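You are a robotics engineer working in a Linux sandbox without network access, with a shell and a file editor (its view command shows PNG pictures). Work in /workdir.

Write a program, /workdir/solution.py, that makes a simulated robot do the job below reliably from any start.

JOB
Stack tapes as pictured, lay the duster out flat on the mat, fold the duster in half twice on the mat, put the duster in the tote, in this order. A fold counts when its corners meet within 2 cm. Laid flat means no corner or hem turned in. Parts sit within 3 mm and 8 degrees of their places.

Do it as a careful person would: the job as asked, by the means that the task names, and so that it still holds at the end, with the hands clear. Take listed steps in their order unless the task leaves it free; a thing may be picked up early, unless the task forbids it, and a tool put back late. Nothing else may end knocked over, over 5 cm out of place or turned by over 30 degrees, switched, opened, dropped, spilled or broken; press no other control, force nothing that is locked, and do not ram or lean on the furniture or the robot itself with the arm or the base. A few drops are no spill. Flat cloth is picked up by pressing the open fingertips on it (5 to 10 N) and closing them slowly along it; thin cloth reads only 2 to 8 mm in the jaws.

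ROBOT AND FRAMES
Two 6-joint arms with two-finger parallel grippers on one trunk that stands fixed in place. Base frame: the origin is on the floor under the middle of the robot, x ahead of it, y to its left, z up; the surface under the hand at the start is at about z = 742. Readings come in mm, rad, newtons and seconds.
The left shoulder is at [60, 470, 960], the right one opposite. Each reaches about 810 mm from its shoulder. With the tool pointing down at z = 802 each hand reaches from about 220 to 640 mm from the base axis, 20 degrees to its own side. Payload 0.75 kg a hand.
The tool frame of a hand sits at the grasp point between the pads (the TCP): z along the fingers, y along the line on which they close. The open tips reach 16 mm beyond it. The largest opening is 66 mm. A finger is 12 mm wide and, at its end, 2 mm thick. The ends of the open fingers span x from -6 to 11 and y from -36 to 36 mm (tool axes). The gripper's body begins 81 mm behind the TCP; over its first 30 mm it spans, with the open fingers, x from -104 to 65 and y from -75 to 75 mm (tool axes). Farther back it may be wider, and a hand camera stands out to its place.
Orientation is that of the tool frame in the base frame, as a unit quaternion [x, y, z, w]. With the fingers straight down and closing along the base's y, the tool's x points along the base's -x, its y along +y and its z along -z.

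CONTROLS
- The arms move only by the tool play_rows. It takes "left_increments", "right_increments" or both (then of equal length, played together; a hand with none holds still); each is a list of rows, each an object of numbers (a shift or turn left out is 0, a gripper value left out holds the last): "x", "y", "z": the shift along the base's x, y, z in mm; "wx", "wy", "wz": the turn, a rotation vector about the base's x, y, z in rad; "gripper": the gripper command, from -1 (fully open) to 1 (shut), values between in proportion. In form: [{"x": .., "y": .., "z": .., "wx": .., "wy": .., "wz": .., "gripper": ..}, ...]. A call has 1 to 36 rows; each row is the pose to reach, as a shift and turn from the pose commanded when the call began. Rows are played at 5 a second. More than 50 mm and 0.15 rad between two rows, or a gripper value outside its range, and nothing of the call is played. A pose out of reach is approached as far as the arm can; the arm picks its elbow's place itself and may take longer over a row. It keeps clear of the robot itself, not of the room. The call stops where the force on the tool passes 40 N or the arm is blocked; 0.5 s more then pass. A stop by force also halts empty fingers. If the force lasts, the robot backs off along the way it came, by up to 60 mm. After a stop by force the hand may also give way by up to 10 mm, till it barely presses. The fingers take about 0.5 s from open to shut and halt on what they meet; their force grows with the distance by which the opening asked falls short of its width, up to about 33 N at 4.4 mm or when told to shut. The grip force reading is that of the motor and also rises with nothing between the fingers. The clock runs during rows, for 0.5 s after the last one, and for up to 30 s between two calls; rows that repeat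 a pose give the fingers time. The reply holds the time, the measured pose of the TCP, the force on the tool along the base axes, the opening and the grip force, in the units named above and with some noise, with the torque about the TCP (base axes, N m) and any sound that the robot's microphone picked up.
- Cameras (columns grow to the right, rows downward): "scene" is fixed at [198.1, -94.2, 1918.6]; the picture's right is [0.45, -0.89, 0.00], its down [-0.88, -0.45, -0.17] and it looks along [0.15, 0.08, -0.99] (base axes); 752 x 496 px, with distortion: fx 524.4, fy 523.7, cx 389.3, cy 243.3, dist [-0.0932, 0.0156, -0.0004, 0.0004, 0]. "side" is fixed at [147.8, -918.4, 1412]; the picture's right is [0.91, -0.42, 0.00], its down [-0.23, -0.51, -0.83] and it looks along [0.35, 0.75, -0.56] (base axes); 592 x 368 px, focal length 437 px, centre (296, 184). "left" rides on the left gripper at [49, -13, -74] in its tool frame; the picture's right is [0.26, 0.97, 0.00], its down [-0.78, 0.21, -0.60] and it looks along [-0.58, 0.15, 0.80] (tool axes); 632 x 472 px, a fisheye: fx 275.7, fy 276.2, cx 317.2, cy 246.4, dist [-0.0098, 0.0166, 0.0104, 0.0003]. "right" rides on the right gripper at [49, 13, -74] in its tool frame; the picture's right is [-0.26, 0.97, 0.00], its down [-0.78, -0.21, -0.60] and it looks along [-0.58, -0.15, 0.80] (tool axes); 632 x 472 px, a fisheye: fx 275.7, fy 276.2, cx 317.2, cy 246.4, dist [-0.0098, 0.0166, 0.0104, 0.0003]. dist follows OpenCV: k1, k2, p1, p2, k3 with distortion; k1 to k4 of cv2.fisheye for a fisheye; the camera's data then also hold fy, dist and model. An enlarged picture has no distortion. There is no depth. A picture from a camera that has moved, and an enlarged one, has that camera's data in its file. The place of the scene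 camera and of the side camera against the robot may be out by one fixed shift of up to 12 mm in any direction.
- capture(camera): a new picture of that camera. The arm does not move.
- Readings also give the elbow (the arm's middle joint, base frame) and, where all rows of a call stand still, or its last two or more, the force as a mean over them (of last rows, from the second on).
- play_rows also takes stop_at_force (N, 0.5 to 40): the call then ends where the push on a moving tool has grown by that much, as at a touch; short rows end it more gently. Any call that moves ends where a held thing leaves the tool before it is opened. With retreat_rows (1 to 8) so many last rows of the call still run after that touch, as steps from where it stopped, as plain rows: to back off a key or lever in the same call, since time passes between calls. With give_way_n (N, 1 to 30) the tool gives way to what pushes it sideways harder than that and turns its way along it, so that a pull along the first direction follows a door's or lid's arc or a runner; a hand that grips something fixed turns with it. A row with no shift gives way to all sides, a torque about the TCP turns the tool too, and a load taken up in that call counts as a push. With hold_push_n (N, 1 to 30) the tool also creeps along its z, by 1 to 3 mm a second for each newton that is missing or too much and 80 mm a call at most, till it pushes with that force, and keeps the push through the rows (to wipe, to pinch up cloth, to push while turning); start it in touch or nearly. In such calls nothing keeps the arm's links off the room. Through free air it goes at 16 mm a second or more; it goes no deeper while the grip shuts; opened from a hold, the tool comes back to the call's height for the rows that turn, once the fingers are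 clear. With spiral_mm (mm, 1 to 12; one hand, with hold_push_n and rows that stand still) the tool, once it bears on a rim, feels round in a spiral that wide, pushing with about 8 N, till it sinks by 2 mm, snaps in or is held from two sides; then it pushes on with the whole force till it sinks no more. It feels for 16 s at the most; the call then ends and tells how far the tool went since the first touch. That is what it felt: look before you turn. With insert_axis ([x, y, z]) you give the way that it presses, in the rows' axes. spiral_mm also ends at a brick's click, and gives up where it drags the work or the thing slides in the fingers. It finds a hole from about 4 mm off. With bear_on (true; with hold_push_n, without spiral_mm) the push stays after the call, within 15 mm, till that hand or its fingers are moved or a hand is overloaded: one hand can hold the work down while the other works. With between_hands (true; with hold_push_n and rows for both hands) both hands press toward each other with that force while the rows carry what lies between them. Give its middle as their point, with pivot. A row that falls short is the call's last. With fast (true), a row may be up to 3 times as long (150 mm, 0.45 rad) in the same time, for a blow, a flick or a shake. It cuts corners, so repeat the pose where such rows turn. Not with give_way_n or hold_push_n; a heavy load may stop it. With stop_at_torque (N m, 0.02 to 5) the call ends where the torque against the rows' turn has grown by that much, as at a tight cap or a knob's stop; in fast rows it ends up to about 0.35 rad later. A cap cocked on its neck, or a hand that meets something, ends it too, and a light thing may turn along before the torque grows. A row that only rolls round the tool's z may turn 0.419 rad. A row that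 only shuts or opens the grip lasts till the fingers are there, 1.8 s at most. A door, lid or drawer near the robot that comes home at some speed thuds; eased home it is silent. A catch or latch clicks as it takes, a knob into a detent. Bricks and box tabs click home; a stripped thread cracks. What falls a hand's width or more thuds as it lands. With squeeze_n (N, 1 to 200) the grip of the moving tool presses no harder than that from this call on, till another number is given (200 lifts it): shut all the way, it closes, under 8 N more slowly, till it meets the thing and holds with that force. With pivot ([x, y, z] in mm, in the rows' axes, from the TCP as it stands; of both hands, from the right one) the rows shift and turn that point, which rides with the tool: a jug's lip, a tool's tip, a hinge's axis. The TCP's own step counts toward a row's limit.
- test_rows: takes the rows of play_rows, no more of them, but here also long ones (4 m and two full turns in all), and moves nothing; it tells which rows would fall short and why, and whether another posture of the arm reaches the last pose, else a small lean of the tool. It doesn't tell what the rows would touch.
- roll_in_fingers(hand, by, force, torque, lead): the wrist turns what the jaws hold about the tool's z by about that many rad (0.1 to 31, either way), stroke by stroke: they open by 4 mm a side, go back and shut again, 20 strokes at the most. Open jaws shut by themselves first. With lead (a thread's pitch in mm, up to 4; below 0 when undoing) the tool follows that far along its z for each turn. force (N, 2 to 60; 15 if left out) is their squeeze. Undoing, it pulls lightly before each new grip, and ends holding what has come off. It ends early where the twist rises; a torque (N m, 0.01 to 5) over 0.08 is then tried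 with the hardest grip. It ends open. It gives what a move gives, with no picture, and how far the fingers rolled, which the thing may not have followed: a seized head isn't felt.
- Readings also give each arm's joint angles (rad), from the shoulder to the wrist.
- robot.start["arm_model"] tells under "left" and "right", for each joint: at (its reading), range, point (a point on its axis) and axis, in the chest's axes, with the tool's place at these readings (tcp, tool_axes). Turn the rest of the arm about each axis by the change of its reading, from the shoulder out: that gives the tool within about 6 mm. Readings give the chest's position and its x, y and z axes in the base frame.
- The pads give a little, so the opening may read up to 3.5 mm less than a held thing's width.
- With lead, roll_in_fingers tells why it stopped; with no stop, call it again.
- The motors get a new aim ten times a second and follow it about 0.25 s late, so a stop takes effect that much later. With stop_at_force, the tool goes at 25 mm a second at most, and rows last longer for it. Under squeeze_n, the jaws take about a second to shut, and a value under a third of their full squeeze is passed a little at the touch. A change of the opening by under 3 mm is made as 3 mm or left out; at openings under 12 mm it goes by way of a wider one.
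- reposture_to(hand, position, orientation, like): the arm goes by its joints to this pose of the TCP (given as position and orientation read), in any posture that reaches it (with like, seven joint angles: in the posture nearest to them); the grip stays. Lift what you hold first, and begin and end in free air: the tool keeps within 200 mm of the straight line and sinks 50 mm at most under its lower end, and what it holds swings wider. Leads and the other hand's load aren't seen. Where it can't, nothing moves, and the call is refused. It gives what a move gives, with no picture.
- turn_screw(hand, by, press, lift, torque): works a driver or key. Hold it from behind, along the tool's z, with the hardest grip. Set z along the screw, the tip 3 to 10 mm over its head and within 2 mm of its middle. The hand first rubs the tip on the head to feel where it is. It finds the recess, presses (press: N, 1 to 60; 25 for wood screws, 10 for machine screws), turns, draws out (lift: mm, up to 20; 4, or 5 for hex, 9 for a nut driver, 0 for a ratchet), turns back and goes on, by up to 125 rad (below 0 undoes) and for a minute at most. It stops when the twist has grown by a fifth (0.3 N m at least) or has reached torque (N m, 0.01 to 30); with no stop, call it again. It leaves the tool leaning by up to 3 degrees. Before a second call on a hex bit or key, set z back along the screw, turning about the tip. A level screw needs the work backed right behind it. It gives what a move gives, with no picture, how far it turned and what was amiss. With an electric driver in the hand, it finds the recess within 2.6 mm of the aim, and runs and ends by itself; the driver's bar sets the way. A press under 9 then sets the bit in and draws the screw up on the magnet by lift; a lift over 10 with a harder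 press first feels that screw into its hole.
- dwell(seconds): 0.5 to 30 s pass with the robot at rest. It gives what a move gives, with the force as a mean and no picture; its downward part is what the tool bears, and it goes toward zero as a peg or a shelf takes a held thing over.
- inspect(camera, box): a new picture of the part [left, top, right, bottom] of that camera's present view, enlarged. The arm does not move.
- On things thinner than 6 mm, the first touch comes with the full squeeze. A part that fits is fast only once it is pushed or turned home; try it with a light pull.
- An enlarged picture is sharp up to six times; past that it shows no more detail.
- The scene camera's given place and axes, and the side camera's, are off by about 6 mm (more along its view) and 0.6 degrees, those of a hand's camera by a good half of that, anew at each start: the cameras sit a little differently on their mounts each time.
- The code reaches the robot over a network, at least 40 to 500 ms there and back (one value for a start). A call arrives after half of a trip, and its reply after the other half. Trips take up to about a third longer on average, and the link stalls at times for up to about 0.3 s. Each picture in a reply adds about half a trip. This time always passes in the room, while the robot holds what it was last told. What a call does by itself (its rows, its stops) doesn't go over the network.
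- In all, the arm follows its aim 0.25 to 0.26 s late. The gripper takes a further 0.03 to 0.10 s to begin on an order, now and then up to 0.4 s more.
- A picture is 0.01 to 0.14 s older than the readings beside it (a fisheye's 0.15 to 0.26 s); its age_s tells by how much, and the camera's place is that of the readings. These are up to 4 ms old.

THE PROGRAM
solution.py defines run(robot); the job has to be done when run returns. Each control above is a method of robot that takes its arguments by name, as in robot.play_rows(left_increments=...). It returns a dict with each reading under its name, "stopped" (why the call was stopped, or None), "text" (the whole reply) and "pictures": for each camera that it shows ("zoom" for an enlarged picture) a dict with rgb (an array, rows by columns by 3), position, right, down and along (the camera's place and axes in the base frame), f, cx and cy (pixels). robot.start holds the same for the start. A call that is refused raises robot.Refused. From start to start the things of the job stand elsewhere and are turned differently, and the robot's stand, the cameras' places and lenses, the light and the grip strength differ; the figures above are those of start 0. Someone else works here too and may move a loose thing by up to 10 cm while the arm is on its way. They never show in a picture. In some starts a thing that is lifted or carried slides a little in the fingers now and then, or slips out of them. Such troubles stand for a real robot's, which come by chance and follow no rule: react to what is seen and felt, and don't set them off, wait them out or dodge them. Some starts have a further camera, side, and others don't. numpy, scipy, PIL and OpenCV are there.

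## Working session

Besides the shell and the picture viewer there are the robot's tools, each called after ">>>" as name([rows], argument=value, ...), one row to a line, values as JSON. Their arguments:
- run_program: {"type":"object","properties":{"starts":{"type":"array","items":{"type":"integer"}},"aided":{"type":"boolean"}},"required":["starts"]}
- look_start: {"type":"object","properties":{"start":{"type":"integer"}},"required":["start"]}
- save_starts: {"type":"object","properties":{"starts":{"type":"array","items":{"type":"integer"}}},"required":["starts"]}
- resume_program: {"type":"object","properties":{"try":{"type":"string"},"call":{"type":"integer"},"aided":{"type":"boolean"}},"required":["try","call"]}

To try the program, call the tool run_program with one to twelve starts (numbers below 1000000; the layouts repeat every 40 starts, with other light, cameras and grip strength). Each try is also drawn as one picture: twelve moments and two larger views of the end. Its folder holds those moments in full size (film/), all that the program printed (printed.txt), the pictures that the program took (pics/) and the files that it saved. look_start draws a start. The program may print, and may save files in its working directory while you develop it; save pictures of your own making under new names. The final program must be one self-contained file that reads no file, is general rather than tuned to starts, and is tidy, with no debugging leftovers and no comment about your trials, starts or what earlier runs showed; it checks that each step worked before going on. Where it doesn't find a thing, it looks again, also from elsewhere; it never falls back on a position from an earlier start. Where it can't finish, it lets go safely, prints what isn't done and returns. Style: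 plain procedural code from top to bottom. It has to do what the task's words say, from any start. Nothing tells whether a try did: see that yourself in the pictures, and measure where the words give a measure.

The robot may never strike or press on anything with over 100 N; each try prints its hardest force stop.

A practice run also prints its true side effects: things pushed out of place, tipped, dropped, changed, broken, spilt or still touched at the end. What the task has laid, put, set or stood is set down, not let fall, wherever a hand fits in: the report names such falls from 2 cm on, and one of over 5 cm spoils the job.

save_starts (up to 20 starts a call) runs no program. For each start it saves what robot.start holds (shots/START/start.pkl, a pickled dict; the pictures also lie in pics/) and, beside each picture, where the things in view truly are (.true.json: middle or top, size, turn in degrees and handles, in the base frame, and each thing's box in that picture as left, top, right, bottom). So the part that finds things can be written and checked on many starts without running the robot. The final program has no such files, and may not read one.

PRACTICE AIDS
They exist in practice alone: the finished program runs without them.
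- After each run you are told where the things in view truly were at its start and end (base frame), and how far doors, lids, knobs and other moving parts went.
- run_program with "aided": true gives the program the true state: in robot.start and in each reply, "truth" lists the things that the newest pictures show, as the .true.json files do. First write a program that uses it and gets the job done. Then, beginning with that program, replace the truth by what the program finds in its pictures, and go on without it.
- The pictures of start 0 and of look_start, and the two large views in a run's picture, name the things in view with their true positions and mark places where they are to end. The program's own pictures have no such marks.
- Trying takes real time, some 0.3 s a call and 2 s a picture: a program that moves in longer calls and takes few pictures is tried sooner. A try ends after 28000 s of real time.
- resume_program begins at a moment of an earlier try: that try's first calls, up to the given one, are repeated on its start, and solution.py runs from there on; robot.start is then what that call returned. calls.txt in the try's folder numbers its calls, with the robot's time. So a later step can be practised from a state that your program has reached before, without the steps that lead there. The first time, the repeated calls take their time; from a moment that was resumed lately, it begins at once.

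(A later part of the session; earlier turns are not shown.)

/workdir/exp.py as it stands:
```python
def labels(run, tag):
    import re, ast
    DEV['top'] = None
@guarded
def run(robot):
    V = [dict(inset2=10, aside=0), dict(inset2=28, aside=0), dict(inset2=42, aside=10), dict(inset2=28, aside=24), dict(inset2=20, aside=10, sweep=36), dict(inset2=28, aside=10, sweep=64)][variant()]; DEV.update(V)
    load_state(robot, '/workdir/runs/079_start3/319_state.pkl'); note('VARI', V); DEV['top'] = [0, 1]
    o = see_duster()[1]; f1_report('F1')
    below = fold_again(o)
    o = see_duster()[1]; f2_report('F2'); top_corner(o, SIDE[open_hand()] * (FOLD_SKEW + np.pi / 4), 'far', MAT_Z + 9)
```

```bash
cd /workdir; wc -l src/*.py full.py exp.py; cat mk.sh; cat src/a_head.py src/b_geom.py src/c_arm.py
```

```text
    42 src/a_head.py
   173 src/b_geom.py
   215 src/c_arm.py
   186 src/d_calib.py
   112 src/dev.py
   350 src/e_tapes.py
   178 src/f_cloth.py
   269 src/g_grip.py
   205 src/h_spread.py
   316 src/i_fold.py
    23 full.py
    10 exp.py
  2079 total
#!/bin/bash
cd /workdir; cat src/[a-z]_*.py src/dev.py ${1:-exp.py} > solution.py; python3 -m py_compile solution.py; date
"""Stack four tape rolls on the tote's peg, spread the duster, fold it twice and put it in the tote.

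Lengths are mm, angles rad. A pose is a pair (position, rotation matrix). The mat is the common
reference: the scene camera and both arms are calibrated against its edges, and all places below
are in that frame unless they are called "read" (as the motors report them).
"""
import cv2
import numpy as np
from scipy.ndimage import gaussian_filter1d, map_coordinates
from scipy.optimize import least_squares, minimize
from scipy.spatial.transform import Rotation

HANDS = ("left", "right")
OTHER = {"left": "right", "right": "left"}
SIDE = {"left": 1.0, "right": -1.0}
UP = np.array([0.0, 0.0, 1.0])

TABLE_Z, MAT_Z = 740.0, 742.0
MAT_HALF = np.array([180.0, 190.0])
TOTE_HALF, TOTE_FLOOR_Z, TOTE_RIM_Z = np.array([160.0, 115.0]), 744.0, 765.0
PEG_OFFSET, PEG_TOP_Z, PEG_TOP_RADIUS = 116.0, 824.0, 11.3
TAPE_ORDER = ("black", "red", "green", "yellow")        # from the bottom up, as the leaflet pictures it
TAPE_RADIUS, TAPE_HEIGHT, CORE_RADIUS = 29.0, 19.0, 17.6
DUSTER_SIDE, TWILL_PITCH = 316.0, 13.7  # the pitch of the weave's diagonal ribs is taken along a hem
UPPER_ARM, FOREARM, WRIST_TO_TCP = 305.9, 300.0, 199.7
OPENING = 66.0
BODY_FRONT_X, BODY_TOP_Z = 175.0, 835.0
GRIPPER_HULL = np.array([(x, side * y, z) for side in (-1, 1) for x, y, z in
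                         ((65, 78, -81), (-20, 78, -81), (-109, 35, -81), (75, 20, -70), (10, 55, -55), (60, 60, -150))])
GRIP_SPAN, GRIP_MARGIN = 36.0, 8.0      # the opening for cloth, and how far outside its edge the outer finger lands
INSET = 30                              # a hem is held this far from its corner, which a grip would leave curled
TAB = 15.0                              # how far a held edge falls beyond the fingers when they let go
FOLD_SKEW = 0.6                         # how far the folded duster's long side is turned from straight ahead
TIP = np.array([5.0, 0.0, 16.0])        # midway between the fingertips, in the tool frame

state = {}


class Unfinished(Exception):
    """A step cannot be completed."""


# ---------------------------------------------------------------- geometry

def unit(v):
    v = np.asarray(v, float)
    return v / np.maximum(np.linalg.norm(v, axis=-1, keepdims=True), 1e-9)


def norm(v):
    return np.linalg.norm(v, axis=-1)


def turn(rotvec):
    return cv2.Rodrigues(np.asarray(rotvec, float))[0]


def turn_between(start, end):
    return Rotation.from_matrix(end @ start.T).as_rotvec()


def wrap(angle, period=2 * np.pi):
    return (angle + period / 2) % period - period / 2


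def bearing(v):
    return np.arctan2(v[1], v[0])


def heading(yaw):
    return np.array([np.cos(yaw), np.sin(yaw)])


def across(v):
    """The plane vector turned a quarter turn to the left."""
    return np.array([-v[1], v[0]])


def at(xy, z):
    return np.array([xy[0], xy[1], z], float)


def tool(yaw, lean=0.0, toward=None):
    """Fingers pointing down and closing across the bearing yaw, then leaned toward a bearing (yaw if none)."""
    upright = np.column_stack([at(-heading(yaw), 0), at(across(heading(yaw)), 0), -UP])
    return turn(at(-lean * across(heading(yaw if toward is None else toward)), 0)) @ upright


def tilt_of(rotation):
    """The rotation vector by which a tool leans from pointing straight down."""
    axis = np.cross(-UP, rotation[:, 2])
    return unit(axis) * np.arctan2(norm(axis), -rotation[2, 2])


def yaw_of(rotation):
    """The yaw of a tool rotation once its lean is taken out."""
    return bearing(-(turn(-tilt_of(rotation)) @ rotation)[:2, 0])


def tip_pose(point, rotation):
    """The tool pose that has its fingertips at point."""
    return np.asarray(point, float) - rotation @ TIP, rotation


def line(start, end, count):
    return list(np.linspace(start, end, count + 1)[1:])


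def blend(start, end, share):
    return (start[0] + share * (end[0] - start[0]),
            turn(share * turn_between(start[1], end[1])) @ start[1])


# ---------------------------------------------------------------- cameras

def given_pose(pic):
    u, _, v = np.linalg.svd(np.column_stack([pic["right"], pic["down"], pic["along"]]))
    return np.array(pic["position"], float), u @ v


def project(pic, points, pose=None):
    """Pixels at which points appear."""
    place, axes = pose or pic["pose"]
    x, y, z = ((np.atleast_2d(points) - place) @ axes).T
    if pic.get("model") == "fisheye":
        radius = np.maximum(np.hypot(x, y), 1e-9)
        angle = np.arctan2(radius, z)
        scale = angle * np.polyval(np.r_[pic["dist"][::-1], 1], angle ** 2) / radius
        x, y = x * scale, y * scale
    else:
        x, y = x / np.maximum(z, 1), y / np.maximum(z, 1)
        if "dist" in pic:
            k1, k2, p1, p2, k3 = pic["dist"]
            r2 = np.minimum(x * x + y * y, 2.0)
            scale = 1 + r2 * (k1 + r2 * (k2 + r2 * k3))
            x, y = (x * scale + 2 * p1 * x * y + p2 * (r2 + 2 * x * x),
                    y * scale + 2 * p2 * x * y + p1 * (r2 + 2 * y * y))
    return np.column_stack([pic["f"] * x + pic["cx"], pic.get("fy", pic["f"]) * y + pic["cy"]])


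def sample(image, pixels):
    """Values of a one-channel image at pixels (..., 2); NaN outside it."""
    return map_coordinates(image, [pixels[..., 1], pixels[..., 0]], order=1, cval=np.nan)


def smooth(image, sigma):
    return cv2.GaussianBlur(image.astype(np.float32), (0, 0), sigma)


def plan_view(pic, middle, half, z, step):
    """The picture redrawn on the level z: rows run along x, columns along y, step mm a pixel.

    Returns the colours (negative where the picture ends) and the place of pixel (0, 0)."""
    half = np.broadcast_to(half, 2)
    origin = np.asarray(middle, float)[:2] - half
    x, y = np.meshgrid(*[origin[i] + step * np.arange(int(2 * half[i] / step) + 1) for i in (0, 1)], indexing="ij")
    pixels = project(pic, np.column_stack([x.ravel(), y.ravel(), np.full(x.size, z)]))
    pixels = pixels.reshape(*x.shape, 2).astype(np.float32)
    colours = cv2.remap(pic["rgb"].astype(np.float32), pixels, None, cv2.INTER_LINEAR, borderValue=(-1, -1, -1))
    return colours, origin


def edge_normals(pic, points, tangents, outward, pose):
    """Pixels of points on an edge and the picture's unit normals there, pointing outward."""
    pixels = project(pic, points, pose)
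    along = unit(project(pic, points + 0.1 * tangents, pose) - pixels)
    normals = np.column_stack([along[:, 1], -along[:, 0]])
    sense = np.sign(((project(pic, points + 0.1 * outward, pose) - pixels) * normals).sum(1))
    return pixels, normals * sense[:, None]


def strongest_steps(pixels, normals, width, strength):
    """Where, within width pixels along each normal, strength(lines of pixels) peaks, and how high."""
    offsets = np.arange(-width - 3, width + 3.01, 0.5)
    score = np.nan_to_num(strength(pixels[:, None] + offsets[None, :, None] * normals[:, None]))
    best = np.clip(score.argmax(1), 1, score.shape[1] - 2)
    before, peak, after = (score[np.arange(len(best)), best + i] for i in (-1, 0, 1))
    shift = np.clip(0.5 * (before - after) / np.minimum(before - 2 * peak + after, -1e-6), -1, 1)
    return pixels + (offsets[6:-6][best] + 0.5 * shift)[:, None] * normals, peak


def rise(values):
    """The growth over one pixel along the lines that strongest_steps samples."""
    return values[:, 7:-5] - values[:, 5:-7]


def edge_misfit(pic, edge, pose):
    points, pixels, normals = edge
    return ((project(pic, points, pose) - pixels) * normals).sum(1)


def look(camera):
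    """A new picture, with the camera's calibrated pose under "pose"."""
    pic = dict(state["robot"].capture(camera=camera)["pictures"][camera])
    if camera in HANDS:
        pic["given"], pic["read"] = given_pose(pic), read_pose(camera)
        pic["joints"] = joint_axes(camera, pic["read"])
        pic["pose"] = hand_camera_pose(pic, state["errors"][camera])
    else:
        pic["pose"] = state.get("scene_pose") or given_pose(pic)
    return pic


def look_closely(middle, radius):
    """An enlarged scene picture of all that lies within radius of the point middle."""
    scene = state["scene"]
    ring = [middle + at(radius * heading(a), 0) for a in np.linspace(0, 2 * np.pi, 16)]
    pixels = project(scene, np.array(ring))
    size = scene["rgb"].shape[1::-1]
    box = np.r_[np.clip(pixels.min(0), 0, size), np.clip(pixels.max(0), 0, size)]
    pic = dict(state["robot"].inspect(camera="scene", box=[int(v) for v in box])["pictures"]["zoom"])
    pic["pose"] = state["scene_pose"]
    return pic


# ---------------------------------------------------------------- the arms

def read_pose(hand):
    reading = state["reading"]
    return (np.array(reading[hand + "_position"], float),
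            Rotation.from_quat(reading[hand + "_orientation"]).as_matrix())


def grip_width(hand):
    return state["reading"][hand + "_grip_width"]


def upper_arm_angles(hand, pose):
    """Wrist place from the shoulder and the upper arm's angle over the level, elbow up."""
    wrist = pose[0] - WRIST_TO_TCP * pose[1][:, 2] - state["shoulder"][hand]
    span = norm(wrist)
    bend = np.arccos(np.clip((UPPER_ARM ** 2 + span ** 2 - FOREARM ** 2) / (2 * UPPER_ARM * span), -1, 1))
    return wrist, np.arcsin(wrist[2] / span) + bend


def joint_axes(hand, pose):
    """A point on each joint's axis and the axis, from the shoulder out."""
    shoulder = state["shoulder"][hand]
    wrist, slope = upper_arm_angles(hand, pose)
    out = unit(wrist[:2])
    level = at(across(out), 0)
    elbow = UPPER_ARM * at(np.cos(slope) * out, np.sin(slope))
    forearm = unit(wrist - elbow)
    pitch = unit(np.cross(forearm, pose[1][:, 2]) + 0.01 * level)
    return [(shoulder, UP), (shoulder, level), (shoulder + elbow, level), (shoulder + wrist, forearm),
            (shoulder + wrist, pitch * np.sign(pitch @ level)), (shoulder + wrist, pose[1][:, 2])]


def arm_error(joints, errors):
    """The rigid move (rotation, shift) from where the hand is read to where it is.

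    errors: six joint offsets, the turn and shift of the arm's foot, the shift and turn of the camera."""
    rotation, shift = np.eye(3), np.zeros(3)
    turns = [(point, axis * angle) for (point, axis), angle in zip(joints, errors[:6])]
    for point, rotvec in turns[::-1] + [(joints[0][0], errors[6:9])]:
        step = turn(rotvec)
        rotation, shift = step @ rotation, step @ (shift - point) + point
    return rotation, shift + errors[9:12]


def mounted(pose, errors):
    return pose[0] + pose[1] @ errors[12:15], pose[1] @ turn(errors[15:18])


def hand_camera_pose(pic, errors):
    rotation, shift = arm_error(pic["joints"], errors)
    place, axes = mounted(pic["given"], errors)
    return rotation @ place + shift, rotation @ axes


def where(hand):
    """The hand's true pose."""
    pose = read_pose(hand)
    rotation, shift = arm_error(joint_axes(hand, pose), state["errors"][hand])
    return rotation @ pose[0] + shift, rotation @ pose[1]


def tip(hand):
    place, rotation = where(hand)
    return place + rotation @ TIP


def as_read(hand, pose):
    """What the motors read when the hand is truly at pose."""
    guess = pose
    for _ in range(2):
        rotation, shift = arm_error(joint_axes(hand, guess), state["errors"][hand])
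        guess = rotation.T @ (pose[0] - shift), rotation.T @ pose[1]
    return guess


def in_reach(hand, pose, spare=0.0):
    wrist, slope = upper_arm_angles(hand, as_read(hand, pose))
    return 170 < norm(wrist[:2]) and norm(wrist) < 588 - spare and slope > 0.19


def outward(hand, point):
    """The bearing of point from the hand's shoulder."""
    return bearing(np.asarray(point)[:2] - state["shoulder"][hand][:2])


def least_lean(hand, point, yaw, toward=None, most=0.8, spare=0.0):
    """The smallest lean with which the fingertips reach point, or None."""
    for lean in np.arange(0, most + 0.01, 0.04):
        if in_reach(hand, tip_pose(point, tool(yaw, lean, toward)), spare):
            return lean
    return None


def leaning(hand, point, rotation):
    """The pose with the fingertips at point in this rotation, leaned outward as far as it takes to reach."""
    axis = at(-across(heading(outward(hand, point))), 0)
    for lean in np.arange(0, 1.3, 0.04):
        pose = tip_pose(point, turn(lean * axis) @ rotation)
        if in_reach(hand, pose, 4):
            break
    return pose


def reaching(hand, point, yaw=None, lean=0.0):
    """The pose with the fingertips at point that leans outward by lean, or by as much more as it takes."""
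    toward = outward(hand, point)
    return leaning(hand, point, tool(toward if yaw is None else yaw, lean, toward))


# ---------------------------------------------------------------- moving

def grip_value(width):
    return float(np.clip(1 - 2 * width / OPENING, -1, 1))


def play(paths, widths=None, **options):
    """Play the paths (hand: one true pose a row). widths: hand: opening, one for all rows or one a row."""
    count = len(next(iter(paths.values())))
    rows = []
    for index in range(count):
        last = rows[-1][1] if rows else state["aim"]
        poses = {hand: as_read(hand, path[index]) for hand, path in paths.items()}
        parts = 1 + int(max(max(norm(poses[hand][0] - last[hand][0]) / 49, norm(turn_between(last[hand][1], poses[hand][1])) / 0.147)
                            for hand in paths))
        rows += [(index, {hand: blend(last[hand], poses[hand], (part + 1) / parts) for hand in paths}) for part in range(parts)]
    for first in range(0, len(rows), 36):
        arguments = {hand + "_increments": [] for hand in paths}
        for index, poses in rows[first:first + 36]:
            for hand, pose in poses.items():
                place, rotation = state["aim"][hand]
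                row = dict(zip(("x", "y", "z", "wx", "wy", "wz"), np.r_[pose[0] - place, turn_between(rotation, pose[1])].tolist()))
                if widths and hand in widths:
                    row["gripper"] = grip_value(np.broadcast_to(widths[hand], count)[index])
                arguments[hand + "_increments"].append(row)
        state["reading"] = state["robot"].play_rows(**arguments, **options)
        stopped = state["reading"]["stopped"] or "out of reach" in state["reading"]["text"]
        for hand in paths:
            state["aim"][hand] = read_pose(hand) if stopped or "hold_push_n" in options else poses[hand]
        if stopped:
            return False
    return True


def aimed(hand):
    """The true pose that the hand was last sent to."""
    pose = state["aim"][hand]
    rotation, shift = arm_error(joint_axes(hand, pose), state["errors"][hand])
    return rotation @ pose[0] + shift, rotation @ pose[1]


def move(routes, step=35.0, rest=0, widths=None, **options):
    """Take the hands through their poses (hand: list of poses) together, step mm a row at most.

    The wrist turns the way that keeps it off its end stops."""
    def spelled_out(hand, pose):
        ahead = outward(hand, pose[0])
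        return np.r_[pose[0], tilt_of(pose[1]), ahead + wrap(yaw_of(pose[1]) - ahead)]

    paths = {hand: [spelled_out(hand, aimed(hand))] for hand in routes}
    for leg in range(max(len(route) for route in routes.values())):
        ends = {hand: spelled_out(hand, route[min(leg, len(route) - 1)]) for hand, route in routes.items()}
        ways = [ends[hand] - paths[hand][-1] for hand in routes]
        count = int(max(max(norm(way[:3]) / step, norm(way[3:]) / 0.12) for way in ways)) + 1
        for hand in routes:
            paths[hand] += line(paths[hand][-1], ends[hand], count)
    return play({hand: [(row[:3], turn(row[3:6]) @ tool(row[6])) for row in path[1:] + path[-1:] * rest]
                 for hand, path in paths.items()}, widths, **options)


def trust_reading(hand, share=1.0):
    """Take the hand's present lag behind its command as lasting, so that the next move makes up for it."""
    state["aim"][hand] = blend(state["aim"][hand], read_pose(hand), share)


def settle(poses, tolerance=1.5, height_tolerance=4.0, tries=4):
    """Correct the hands (hand: pose) until friction leaves them close to these poses."""
    for _ in range(tries):
        off = {hand: where(hand)[0] - pose[0] for hand, pose in poses.items()}
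        late = [hand for hand in poses if norm(off[hand][:2]) > tolerance or abs(off[hand][2]) > height_tolerance]
        if not late:
            break
        for hand in late:
            trust_reading(hand)
        move({hand: [poses[hand]] for hand in late}, rest=1)


def set_grip(widths, rows=2, **options):
    return play({hand: [aimed(hand)] * rows for hand in widths}, widths, **options)


def raised(pose, height):
    return pose[0] + height * UP, pose[1]


def parked(hand):
    """A pose beside the work, out of the scene camera's way."""
    return np.array([300.0, 540.0 * SIDE[hand] - 40, 1000.0]), tool(0.0)


def park(hands=HANDS):
    routes = {}
    for hand in hands:
        place, rotation = aimed(hand)
        if norm(place - parked(hand)[0]) > 40:
            over = place + rotation @ TIP
            clear = reaching(hand, at(over, max(over[2], 890)), yaw_of(rotation))
            routes[hand] = [clear, parked(hand)]
    close = norm(tip("left") - tip("right")) < 420
    for group in [[hand] for hand in sorted(routes, key=lambda hand: tip(hand)[0])] if close else [list(routes)] * bool(routes):
        move({hand: routes[hand] for hand in group}, step=45, widths={hand: OPENING for hand in group})
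        for hand in group:
            trust_reading(hand, 0.7)
```

```bash
cd /workdir; cat src/d_calib.py src/e_tapes.py
```

```text
# ---------------------------------------------------------------- the mat and the calibration

def on_mat(x, y):
    """The place x ahead of and y to the left of the mat's middle, along the mat's own edges."""
    middle, yaw = state["mat"]
    return middle + x * heading(yaw) + y * across(heading(yaw))


def mat_outline(mat):
    """Points on the mat's rim, with the rim's direction and its outward normal."""
    middle, yaw = mat
    axes = np.array([heading(yaw), across(heading(yaw))])
    corners = middle + (MAT_HALF * [[-1, -1], [1, -1], [1, 1], [-1, 1]]) @ axes
    shares = np.linspace(0.03, 0.97, 24)
    points = np.array([at(a + s * (b - a), MAT_Z) for a, b in zip(corners, np.roll(corners, -1, 0)) for s in shares])
    tangents = np.repeat(unit(np.c_[np.roll(corners, -1, 0) - corners, np.zeros(4)]), len(shares), 0)
    return points, tangents, np.cross(tangents, UP)


def mat_edge(pic, pose, width, mat=None):
    """The mat's rim as the picture shows it: grey within, bright without."""
    dim, strong = smooth(pic["rgb"].min(2), 0.8), smooth(pic["rgb"].max(2), 0.8)
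    white = np.percentile(dim, 88)

    def strength(lines):
        low, high = sample(dim, lines), sample(strong, lines)
        inside, outside = low[:, :-12], low[:, 12:]
        fits = (inside > 0.15 * white) & (inside < 0.68 * outside) & (outside > 0.45 * white)
        return rise(low) * (fits & (high[:, :-12] < 1.7 * inside))

    points, tangents, normals = mat_outline(mat or state["mat"])
    pixels, normals = edge_normals(pic, points, tangents, normals, pose)
    pixels, height = strongest_steps(pixels, normals, width, strength)
    seen = height > 0.04 * white
    return points[seen], pixels[seen], normals[seen]


def find_mat(pic):
    """The mat's middle and yaw: the grey rectangle with bright table all round."""
    step = 4.0
    colours, origin = plan_view(pic, (500, 0), 700, MAT_Z, step)
    grey = np.log(np.maximum(colours.min(2), 0) + 15)
    inner, outer = (tuple(int(v) for v in (2 * MAT_HALF[::-1] + margin) / step) for margin in (0, 32))
    core = tuple(v - 8 for v in inner)
    centre = (grey.shape[1] - 1) / 2
    best = (-np.inf,)
    for yaw in np.radians(np.arange(-45, 46, 2)):
        warp = cv2.getRotationMatrix2D((centre, centre), -np.degrees(yaw), 1)
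        turned = cv2.warpAffine(grey, warp, grey.shape[::-1], borderMode=cv2.BORDER_REPLICATE)
        sums = [cv2.boxFilter(turned, -1, size, normalize=False) for size in (core, inner, outer)]
        areas = [np.prod(size) for size in (core, inner, outer)]
        score = (sums[2] - sums[1]) / (areas[2] - areas[1]) - (sums[1] - sums[0]) / (areas[1] - areas[0])
        row, column = np.unravel_index(score.argmax(), score.shape)
        if score.max() > best[0]:
            column, row = cv2.invertAffineTransform(warp) @ (column, row, 1)
            best = (score.max(), origin + step * np.array([row, column]), yaw)
    if best[0] < 0.25:
        return None
    values = np.r_[best[1], best[2]]
    for width in (8, 4):
        _, pixels, normals = edge = mat_edge(pic, pic["pose"], width, (values[:2], values[2]))
        local = (edge[0][:, :2] - values[:2]) @ np.array([heading(values[2]), across(heading(values[2]))]).T

        def misfit(v):
            places = v[:2] + local @ np.array([heading(v[2]), across(heading(v[2]))])
            return edge_misfit(pic, (np.c_[places, np.full(len(places), MAT_Z)], pixels, normals), pic["pose"])

        if len(pixels) < 40:
            return None
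        values = least_squares(misfit, values, loss="soft_l1", x_scale=[1, 1, 0.005]).x
    return values[:2], values[2]


def calibrate_scene():
    """Find the mat, then set the scene camera's pose so that the mat's rim fits its enlarged picture."""
    for _ in range(3):
        state["scene"] = look("scene")
        state["mat"] = find_mat(state["scene"])
        if state["mat"]:
            break
    else:
        raise Unfinished("the mat was not found")
    place, axes = state["scene_pose"] = state["scene"]["pose"]
    middle = at(state["mat"][0], MAT_Z)
    pic = look_closely(middle, 280)

    def posed(v):
        return middle + turn(v[3:]) @ (place - middle) + v[:3], turn(v[3:]) @ axes

    values = np.zeros(6)
    for width in (10, 4):
        edge = mat_edge(pic, posed(values), width)
        values = least_squares(lambda v: np.r_[edge_misfit(pic, edge, posed(v)), v[:3] / 20, v[3:] / 0.012],
                               values, loss="soft_l1", f_scale=0.5, x_scale=[1] * 3 + [0.002] * 3).x
    state["scene"]["pose"] = state["scene_pose"] = posed(values)


def finger_outline():
    """Points on the edges of the open fingers that the hand camera sees against the room (tool frame)."""
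    points, tangents, normals = [], [], []
    for side in (-1, 1):
        edges = [((0, 33 * side, 16), (1, 0, 0), (0, -side, 0), np.linspace(2, 8, 6)),
                 ((0, 33 * side, 16), (-0.356, 0.097 * side, -1), (0, -side, 0), np.linspace(3, 28, 8)),
                 ((9.8, 34.9 * side, 16), (0.197, 0.448 * side, -1), (1, 0, 0), np.linspace(3, 25, 8))]
        for start, tangent, normal, distances in edges:
            points += [np.add(start, np.multiply(tangent, d)) for d in distances]
            tangents += [tangent] * len(distances)
            normals += [normal] * len(distances)
    return np.array(points), np.array(tangents, float), np.array(normals, float)


def camera_in_tool(pic):
    place, rotation = pic["read"]
    return rotation.T @ (pic["given"][0] - place), rotation.T @ pic["given"][1]


def finger_edge(pics):
    """The fingers' edges in a hand's pictures, which tell how the camera sits on its mount."""
    pic = pics[-1]
    grey = smooth(np.sort([p["rgb"].mean(2) for p in pics], axis=0)[-2:].mean(0), 0.7)
    place, axes = camera_in_tool(pic)
    points, tangents, normals = finger_outline()
    shifts = np.mgrid[-12:12.1:1, -12:12.1:1, -12:12.1:2].reshape(3, -1).T @ axes.T
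    seen = [sample(np.log(grey + 10), project(pic, ((points + side * normals)[None] - shifts[:, None]).reshape(-1, 3),
                                              (place, axes))) for side in (1.2, -1.2)]
    pose = place + shifts[np.nan_to_num(seen[0] - seen[1]).reshape(len(shifts), -1).mean(1).argmax()], axes
    pixels, normals = edge_normals(pic, points, tangents, normals, pose)
    pixels, _ = strongest_steps(pixels, normals, 6, lambda lines: rise(sample(grey, lines)))
    return pic, (points, pixels, normals)


ERROR_SPREAD = np.array([0.012] * 3 + [0.035] * 3 + [0.008, 0.008, 0.015] + [15, 15, 4] + [4] * 3 + [0.006] * 3)


def fit_errors(hand, slack=0.5):
    """Fit the arm's errors to all that its camera has seen of the mat's rim and of the fingers."""
    def misfit(scaled):
        errors = scaled * ERROR_SPREAD
        parts = [edge_misfit(pic, pic["edge"], hand_camera_pose(pic, errors)) for pic in state["views"][hand]]
        if hand in state["fingers"]:
            pic, edge = state["fingers"][hand]
            parts.append(0.5 * edge_misfit(pic, edge, mounted(camera_in_tool(pic), errors)))
        misses = np.concatenate(parts)
        return np.r_[slack * np.sign(misses) * np.sqrt(np.log1p((misses / slack) ** 2)), 0.5 * scaled]

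    state["errors"][hand] = ERROR_SPREAD * least_squares(misfit, state["errors"][hand] / ERROR_SPREAD, max_nfev=15).x


def calibrate_hand(hand):
    """Look at the mat from several poses and fit the arm's errors."""
    side = SIDE[hand]
    views = state["views"][hand]
    for x, y, height, twist, lean in ((-150, 150, 230, 0.0, 0.0), (-160, 130, 140, -0.9, 0.0), (-160, -20, 150, -0.3, 0.3),
                                      (-60, 60, 190, 0.5, 0.45), (-40, 180, 130, 0.9, 0.0), (20, 150, 150, 0.0, 0.3)):
        point = at(on_mat(x, side * y), MAT_Z + height)
        yaw = outward(hand, point) - side * twist
        move({hand: [reaching(hand, point, yaw, lean)]}, step=45, rest=4, widths={hand: OPENING})
        trust_reading(hand, 0.3)
        views.append(look(hand))
    state["fingers"][hand] = finger_edge(views)
    for width in (45, 25, 10, 4):
        for pic in views:
            pic["edge"] = mat_edge(pic, hand_camera_pose(pic, state["errors"][hand]), width)
        fit_errors(hand, max(0.6, width / 6))
    misses = np.concatenate([edge_misfit(pic, pic["edge"], hand_camera_pose(pic, state["errors"][hand])) for pic in views])
    return (abs(misses) < 1.5).sum() > 150


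def begin(robot):
    state.clear()
    start = robot.start
    state.update(robot=robot, reading=start, missed=[], cut={}, fingers={}, views={hand: [] for hand in HANDS},
                 errors={hand: np.zeros(18) for hand in HANDS},
                 shoulder={hand: np.add(start["chest position"], start["arm_model"][hand]["point"][1]) for hand in HANDS})
    state["aim"] = {hand: read_pose(hand) for hand in HANDS}


def calibrate():
    park()
    calibrate_scene()
    for hand in HANDS:
        if not any(calibrate_hand(hand) for _ in range(2)):
            raise Unfinished("the %s hand could not be calibrated" % hand)
        park([hand])


# ---------------------------------------------------------------- seeing the tapes and the tote

def colour_of(rgb):
    """A colour's name, by its hue, which glare does not change."""
    red, green, blue = rgb - rgb.min()
    if max(red, green, blue) < (0.38 if blue > max(red, green) else 0.17) * (rgb.max() + 20):
        return "black"
    return "blue" if blue > max(red, green) else "green" if green > 2 * red else "red" if red > 2.5 * green else "yellow"


def circle(centre, radius, rotation=np.eye(3), count=48):
    angles = np.linspace(0, 2 * np.pi, count, endpoint=False)
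    return centre + radius * np.column_stack([np.cos(angles), np.sin(angles), 0 * angles]) @ rotation.T


def colour_around(pic, centre):
    """The colour of most of the face of a tape whose top has this centre."""
    pixels = project(pic, circle(centre, 23.5))
    colours = np.column_stack([sample(smooth(pic["rgb"][..., i], 1), pixels) for i in range(3)])
    names = [colour_of(rgb) for rgb in colours if np.isfinite(rgb).all()] or [None]
    return max(set(names), key=names.count)


def core_shade(colours):
    """Brightness in which a tape's cardboard core stands out from its face, whatever its colour."""
    return np.log(np.maximum(colours.min(-1), 0) + 15)


def peg_shade(colours):
    """Brightness in which the peg's top stands out from the chamfer round it."""
    return 3 * np.log(np.maximum(colours[..., :2].mean(-1), 0) + 15)


def tape_evidence(shade_at):
    """Along one radius: a core brighter than the hole, and either brighter than the face or a rim further out."""
    hole, core, face, rim, beyond = (shade_at(radius) for radius in (13.9, 16.7, 19.5, 26.5, 31.5))
    return np.clip(core - hole, -0.3, 0.3) + np.clip(np.maximum(core - face, abs(rim - beyond) - abs(face - rim)), -0.3, 0.3)


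def held_tape_evidence(shade_at):
    """Along one radius: a core brighter than the face, whatever shows through the hole."""
    return np.clip(2 * (shade_at(16.7) - shade_at(19.3)), -0.6, 0.6)


def peg_evidence(shade_at):
    """Along one radius: an even top, a darker chamfer and then something else."""
    middle, top, chamfer, beyond = (shade_at(radius) for radius in (7.5, 10.0, 12.7, 15.6))
    return 1.3 * np.clip(top - chamfer - abs(middle - top), -0.3, 0.3) + 0.7 * np.minimum(abs(beyond - chamfer), 0.3)


def find_rings(pic, shade, evidence, middle, half, z):
    """Centres of the round things on the level z near middle that give evidence all round, best first."""
    step, margin = 0.8, 42
    colours, origin = plan_view(pic, middle, np.add(half, margin * step), z, step)
    values = shade(smooth(colours, 0.6))
    rows, columns = np.subtract(values.shape, 2 * margin)

    def shifted(offset):
        row, column = margin + np.round(offset / step).astype(int)
        return values[row:row + rows, column:column + columns]

    score = smooth(np.mean([evidence(lambda radius: shifted(radius * heading(angle)))
                            for angle in np.linspace(0, 2 * np.pi, 24, endpoint=False)], axis=0), 0.8)
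    peaks = np.argwhere((score > 0.33) & (score == cv2.dilate(score, np.ones((51, 51), np.uint8))))
    if DEV.get('scores') is not None: DEV['scores'].append(np.sort(score[score == cv2.dilate(score, np.ones((51, 51), np.uint8))])[::-1][:6])  # DEV
    return [at(origin + step * (peak + margin), z) for peak in sorted(peaks, key=lambda peak: -score[tuple(peak)])]


def fit_ring(pic, shade, radius, centre, rotation, freedoms):
    """Refine the pose of a circle that is bright within; freedoms lists the shifts (0 to 2) and turns (3 to 5) to vary."""
    values = smooth(shade(pic["rgb"].astype(np.float32)), 1.0)

    def posed(free):
        change = np.zeros(6)
        change[freedoms] = free
        return centre + rotation @ change[:3], rotation @ turn(change[3:] / 20)

    def contrast(free):
        place, axes = posed(free)
        inner, outer = (sample(values, project(pic, circle(place, radius + gap, axes))) for gap in (-0.6, 0.6))
        return np.nan_to_num(np.tanh(1.5 * (inner - outer))).mean()

    free = np.zeros(len(freedoms))
    for size in (2.0, 0.7):
        simplex = np.vstack([free, free + size * np.eye(len(free))])
        free = minimize(lambda v: -contrast(v), free, method="Nelder-Mead",
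                        options=dict(initial_simplex=simplex, xatol=0.03, fatol=1e-4)).x
    return (*posed(free), contrast(free))


def find_tapes(pic, middle, half, z=MAT_Z + TAPE_HEIGHT - 1):
    """The centre of each tape's top, by colour."""
    tapes = {}
    for centre in find_rings(pic, core_shade, tape_evidence, middle, half, z):
        tapes.setdefault(colour_around(pic, centre), centre)
    return tapes


def find_tote(pic):
    """The tote's middle and the yaw of its long side, or None."""
    colours, origin = plan_view(pic, on_mat(0, -335), 330, TOTE_RIM_Z, 2.0)
    red, green, blue = np.moveaxis(colours, -1, 0)
    mask = ((blue - red > 0.3 * (blue + 15)) & (blue > green)).astype(np.uint8)
    mask = cv2.morphologyEx(mask, cv2.MORPH_OPEN, np.ones((2, 2), np.uint8))
    for contour in cv2.findContours(mask, cv2.RETR_EXTERNAL, cv2.CHAIN_APPROX_SIMPLE)[0]:
        middle, size, angle = cv2.minAreaRect((origin + 2 * contour[:, 0, ::-1] - 1).astype(np.float32))
        if max(size) > 200 and DEV.get('scores') is not None: DEV['scores'].append(np.round(size))  # DEV
        if np.allclose(sorted(size)[::-1], 2 * TOTE_HALF, atol=22):
            return np.array(middle), wrap(np.radians(angle + 90 * (size[1] > size[0])), np.pi)
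    return None


def tote_point(x, y):
    middle, yaw = state["tote"]
    return middle + x * heading(yaw) + y * across(heading(yaw))


def see_tote():
    """Clear the view and note where the tote stands now."""
    park()
    for pic in (lambda: look("scene"), lambda: look_closely(at(on_mat(0, -335), MAT_Z), 330), lambda: look("right")):
        state["tote"] = find_tote(pic())
        if state["tote"]:
            return
    raise Unfinished("the tote was not found")


def is_stacked(level):
    """Whether the tape of this level shows on the peg."""
    top = at(tote_point(-PEG_OFFSET, 0), TOTE_FLOOR_Z + (level + 1) * TAPE_HEIGHT)
    return colour_around(look_closely(top, 90), top) == TAPE_ORDER[level]


def see_tapes(colour):
    """The loose tapes, searched for until the one of this colour is among them."""
    tapes = {}
    for camera, y in (("scene", 330), ("scene", -160), ("left", 350), ("left", 80), ("right", -100), ("right", -335)):
        middle = at(on_mat(0, y), MAT_Z)
        if camera in HANDS:
            move({camera: [reaching(camera, at(on_mat(0, y), 940))]}, step=45, rest=2)
        found = find_tapes(look(camera) if camera in HANDS else look_closely(middle, 330), middle, (220, 290))
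        tapes.update({name: top for name, top in found.items() if norm(top[:2] - tote_point(-PEG_OFFSET, 0)) > 30})
        park()
        if colour in tapes:
            return tapes
    raise Unfinished("the %s tape was not found" % colour)


# ---------------------------------------------------------------- stacking the tapes

def handover_spot():
    """A place on the mat that both hands reach."""
    return np.array([on_mat(-130, 0)[0], state["shoulder"]["right"][1] + 455])


def tape_grip(hand, top, obstacles):
    """The rotation in which the hand can take the tape with most room for its fingers, or None."""
    obstacles = obstacles[norm(obstacles - top[:2]) > TAPE_RADIUS + 3]
    spot = at(handover_spot(), MAT_Z)
    needed = least_lean(hand, spot, outward(hand, spot), spare=30) if hand == "left" else 0.0
    options = []
    for twist in np.linspace(-1.5, 1.5, 21):
        yaw = outward(hand, top) + twist
        lean = least_lean(hand, at(top, MAT_Z), yaw, most=0.6, spare=14)
        if lean is not None:
            room = min(norm(obstacles - top[:2] - side * 36 * across(heading(yaw))).min() for side in (-1, 1))
            options.append((max(0, 17 - room) + 2 * abs(twist) + 5 * lean, yaw, max(lean, needed)))
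    return tool(*min(options)[1:]) if options else None


def obstacles_round(colour, tapes):
    """Points on the outline of everything that a finger should not land on."""
    walls = [(-160, -115), (160, -115), (160, 115), (-160, 115), (-160, -115), (-70, -115), (-70, 115)]
    parts = [line(tote_point(*a), tote_point(*b), 60) for a, b in zip(walls, walls[1:])]
    parts.append(circle(at(tote_point(-PEG_OFFSET, 0), 0), TAPE_RADIUS)[:, :2])
    parts += [circle(top, TAPE_RADIUS)[:, :2] for name, top in tapes.items() if name != colour]
    duster = cloth_outline(state["scene"], on_mat(0, 100), (260, 560))
    return np.vstack(parts + ([] if duster is None else [duster]))


def holds_tape(hand):
    return 50 < grip_width(hand) < 61


def held_tape(hand):
    """The pose of the held tape's top."""
    place, rotation = where(hand)
    return place + rotation @ state["held"][0], rotation @ state["held"][1]


def note_held_tape(hand, top, axes):
    place, rotation = where(hand)
    state["held"] = rotation.T @ (top - place), rotation.T @ axes


def measure_held_tape(hand, pic):
    """See how the tape sits in the fingers now."""
    top, axes = held_tape(hand)
    guesses = [centre for drop in (0, 4, 8, 12, -4)
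               for centre in find_rings(pic, core_shade, held_tape_evidence, top, 14, top[2] - drop)[:1]]
    fits = [fit_ring(pic, core_shade, CORE_RADIUS, centre, axes, [0, 1, 2, 4]) for centre in guesses]
    if fits:
        note_held_tape(hand, *max(fits, key=lambda fit: fit[2])[:2])
    note('held', hand, len(fits), state['held'][0], np.degrees(np.arcsin(state['held'][1][0, 2])).round(1), [round(float(f[2]), 2) for f in fits])  # DEV


def tape_pose(hand, xy, z):
    """The hand's pose that holds the tape level over xy with its underside at z."""
    rotation = turn(outward(hand, xy) * UP) @ state["held"][1].T
    return at(xy, z + TAPE_HEIGHT) - rotation @ state["held"][0], rotation


def carry_tape(hand, stops, step=30.0, rest=0, **options):
    """Take the tape through stops (xy, underside); tells whether it is still held."""
    move({hand: [tape_pose(hand, *stop) for stop in stops]}, step, rest, **options)
    return holds_tape(hand)


def underside(hand):
    return held_tape(hand)[0][2] - TAPE_HEIGHT


def pick_tape(hand, colour, tapes):
    """Grip the tape across its rim; tells whether that worked."""
    for _ in range(4):
        top = tapes[colour]
        rotation = tape_grip(hand, top, obstacles_round(colour, tapes))
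        if rotation is None:
            return False
        route = [reaching(hand, at(top, 860), yaw_of(rotation))] if tip(hand)[2] > 860 else []
        move({hand: route + [tip_pose(top + 42 * UP, rotation)]}, rest=1, widths={hand: OPENING})
        seen = find_tapes(look(hand), top, 130)
        note('pick', hand, colour, top, seen.get(colour), 'twist %.2f' % wrap(yaw_of(rotation) - outward(hand, top)), 'lean %.2f' % norm(tilt_of(rotation)))  # DEV
        if colour not in seen:
            return False
        tapes.update(seen)
        if norm(seen[colour] - top) < 10:
            break
    else:
        return False
    top = tapes[colour]
    grip = at(top[:2] + 1.5 * heading(outward(hand, top)), top[2] - 15)
    trust_reading(hand)
    move({hand: [tip_pose(grip + 25 * UP, rotation)]}, step=12, rest=1)
    settle({hand: tip_pose(grip + 23 * UP, rotation)}, 2.0, 5.0, 2)
    trust_reading(hand)
    move({hand: [tip_pose(grip, rotation)]}, step=12, rest=1)
    show(hand, 'round tape %s' % grip)  # DEV
    if tip(hand)[2] > grip[2] + 6:
        return False
    set_grip({hand: 0.0}, 3)
    note_held_tape(hand, top, turn(yaw_of(rotation) * UP))
    return holds_tape(hand)


def lower_tape(hand, xy, z):
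    """Lower the held tape until its underside rests at z; tells whether it got there."""
    for _ in range(3):
        state["aim"][hand][0][2] = read_pose(hand)[0][2]
        if not carry_tape(hand, [(xy, z - 1.5)], 10, 1, stop_at_force=20):
            return False
        show(hand, 'lowered %.1f' % (underside(hand) - z))  # DEV
        if underside(hand) < z + 3:
            return True
    return False


def hand_over_tape():
    """The left hand sets its tape down where the right one reaches it."""
    spot, here = handover_spot(), held_tape("left")[0][:2]
    if not carry_tape("left", [(here, MAT_Z + 50), ((spot[0], 0.7 * here[1] + 0.3 * spot[1]), MAT_Z + 42), (spot, MAT_Z + 30)], rest=1):
        return False
    measure_held_tape("left", look("left"))
    return lower_tape("left", spot, MAT_Z) or holds_tape("left")


def find_peg():
    """With a tape in the right hand, look straight down on the peg; its place, or None."""
    rough = tote_point(-PEG_OFFSET, 0)
    view, here = rough + 45 * heading(outward("right", rough)), held_tape("right")[0][:2]
    beside = view + unit(here - view) * min(norm(here - view), 170)
    way = [(here, MAT_Z + 50), (beside, MAT_Z + 60)] if underside("right") < PEG_TOP_Z else []
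    if not carry_tape("right", way + [(beside if way else here, PEG_TOP_Z + 35), (view, PEG_TOP_Z + 24)], rest=1):
        return None
    pic = look("right")
    measure_held_tape("right", pic)
    keep_pic('peg', pic)  # DEV
    for centre in find_rings(pic, peg_shade, peg_evidence, rough, 20, PEG_TOP_Z):
        return fit_ring(pic, peg_shade, PEG_TOP_RADIUS, centre, np.eye(3), [0, 1])[0][:2]
    return None


def thread_tape(level):
    """Slide the right hand's tape down the peg onto the stack; tells whether it got there."""
    for _ in range(4):
        peg = find_peg()
        note('peg', peg, tote_point(-PEG_OFFSET, 0))  # DEV
        if not holds_tape("right"):
            return False
        if peg is None:
            carry_tape("right", [(on_mat(-100, -100), PEG_TOP_Z + 30)])
            state["tote"] = find_tote(look("scene")) or state["tote"]
            continue
        trust_reading("right")
        carry_tape("right", [(peg, PEG_TOP_Z + 12)], 20, 1)
        settle({"right": tape_pose("right", peg, PEG_TOP_Z + 7)}, 1.2, 4.0, 3)
        trust_reading("right")
        note('over peg', held_tape('right')[0] - at(peg, PEG_TOP_Z + 19))  # DEV
        if not carry_tape("right", [(peg, PEG_TOP_Z - 12)], 7, 1, stop_at_force=15):
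            return False
        note('on peg', held_tape('right')[0] - at(peg, PEG_TOP_Z + 19)); show('right')  # DEV
        if underside("right") < PEG_TOP_Z - 7 and lower_tape("right", peg, TOTE_FLOOR_Z + level * TAPE_HEIGHT):
            return True
        carry_tape("right", [(held_tape("right")[0][:2], PEG_TOP_Z + 40)], 15)
    if holds_tape("right"):
        carry_tape("right", [(handover_spot(), PEG_TOP_Z + 30), (handover_spot(), MAT_Z + 25)])
        lower_tape("right", handover_spot(), MAT_Z)
    return False


def leave_tape(hand):
    """Open the hand and lift it straight off."""
    if grip_width(hand) < 62:
        set_grip({hand: OPENING}, 2)
    here, yaw = tip(hand), yaw_of(aimed(hand)[1])
    move({hand: [raised(aimed(hand), 40), reaching(hand, at(here, max(here[2] + 40, 875)), yaw)]}, step=25)


def stack_tape(level):
    colour = TAPE_ORDER[level]
    for _ in range(8):
        see_tote()
        if is_stacked(level):
            return
        state["scene"] = look("scene")
        tapes = see_tapes(colour)
        top = tapes[colour]
        if least_lean("right", at(top, MAT_Z), outward("right", top), most=0.2, spare=8) is None:
            passed = pick_tape("left", colour, tapes) and hand_over_tape()
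            leave_tape("left")
            if not passed:
                continue
            tapes[colour] = at(handover_spot(), MAT_Z + TAPE_HEIGHT)
            park()
        if pick_tape("right", colour, tapes):
            thread_tape(level)
        leave_tape("right")
    raise Unfinished("the %s tape could not be put on the peg" % colour)
```

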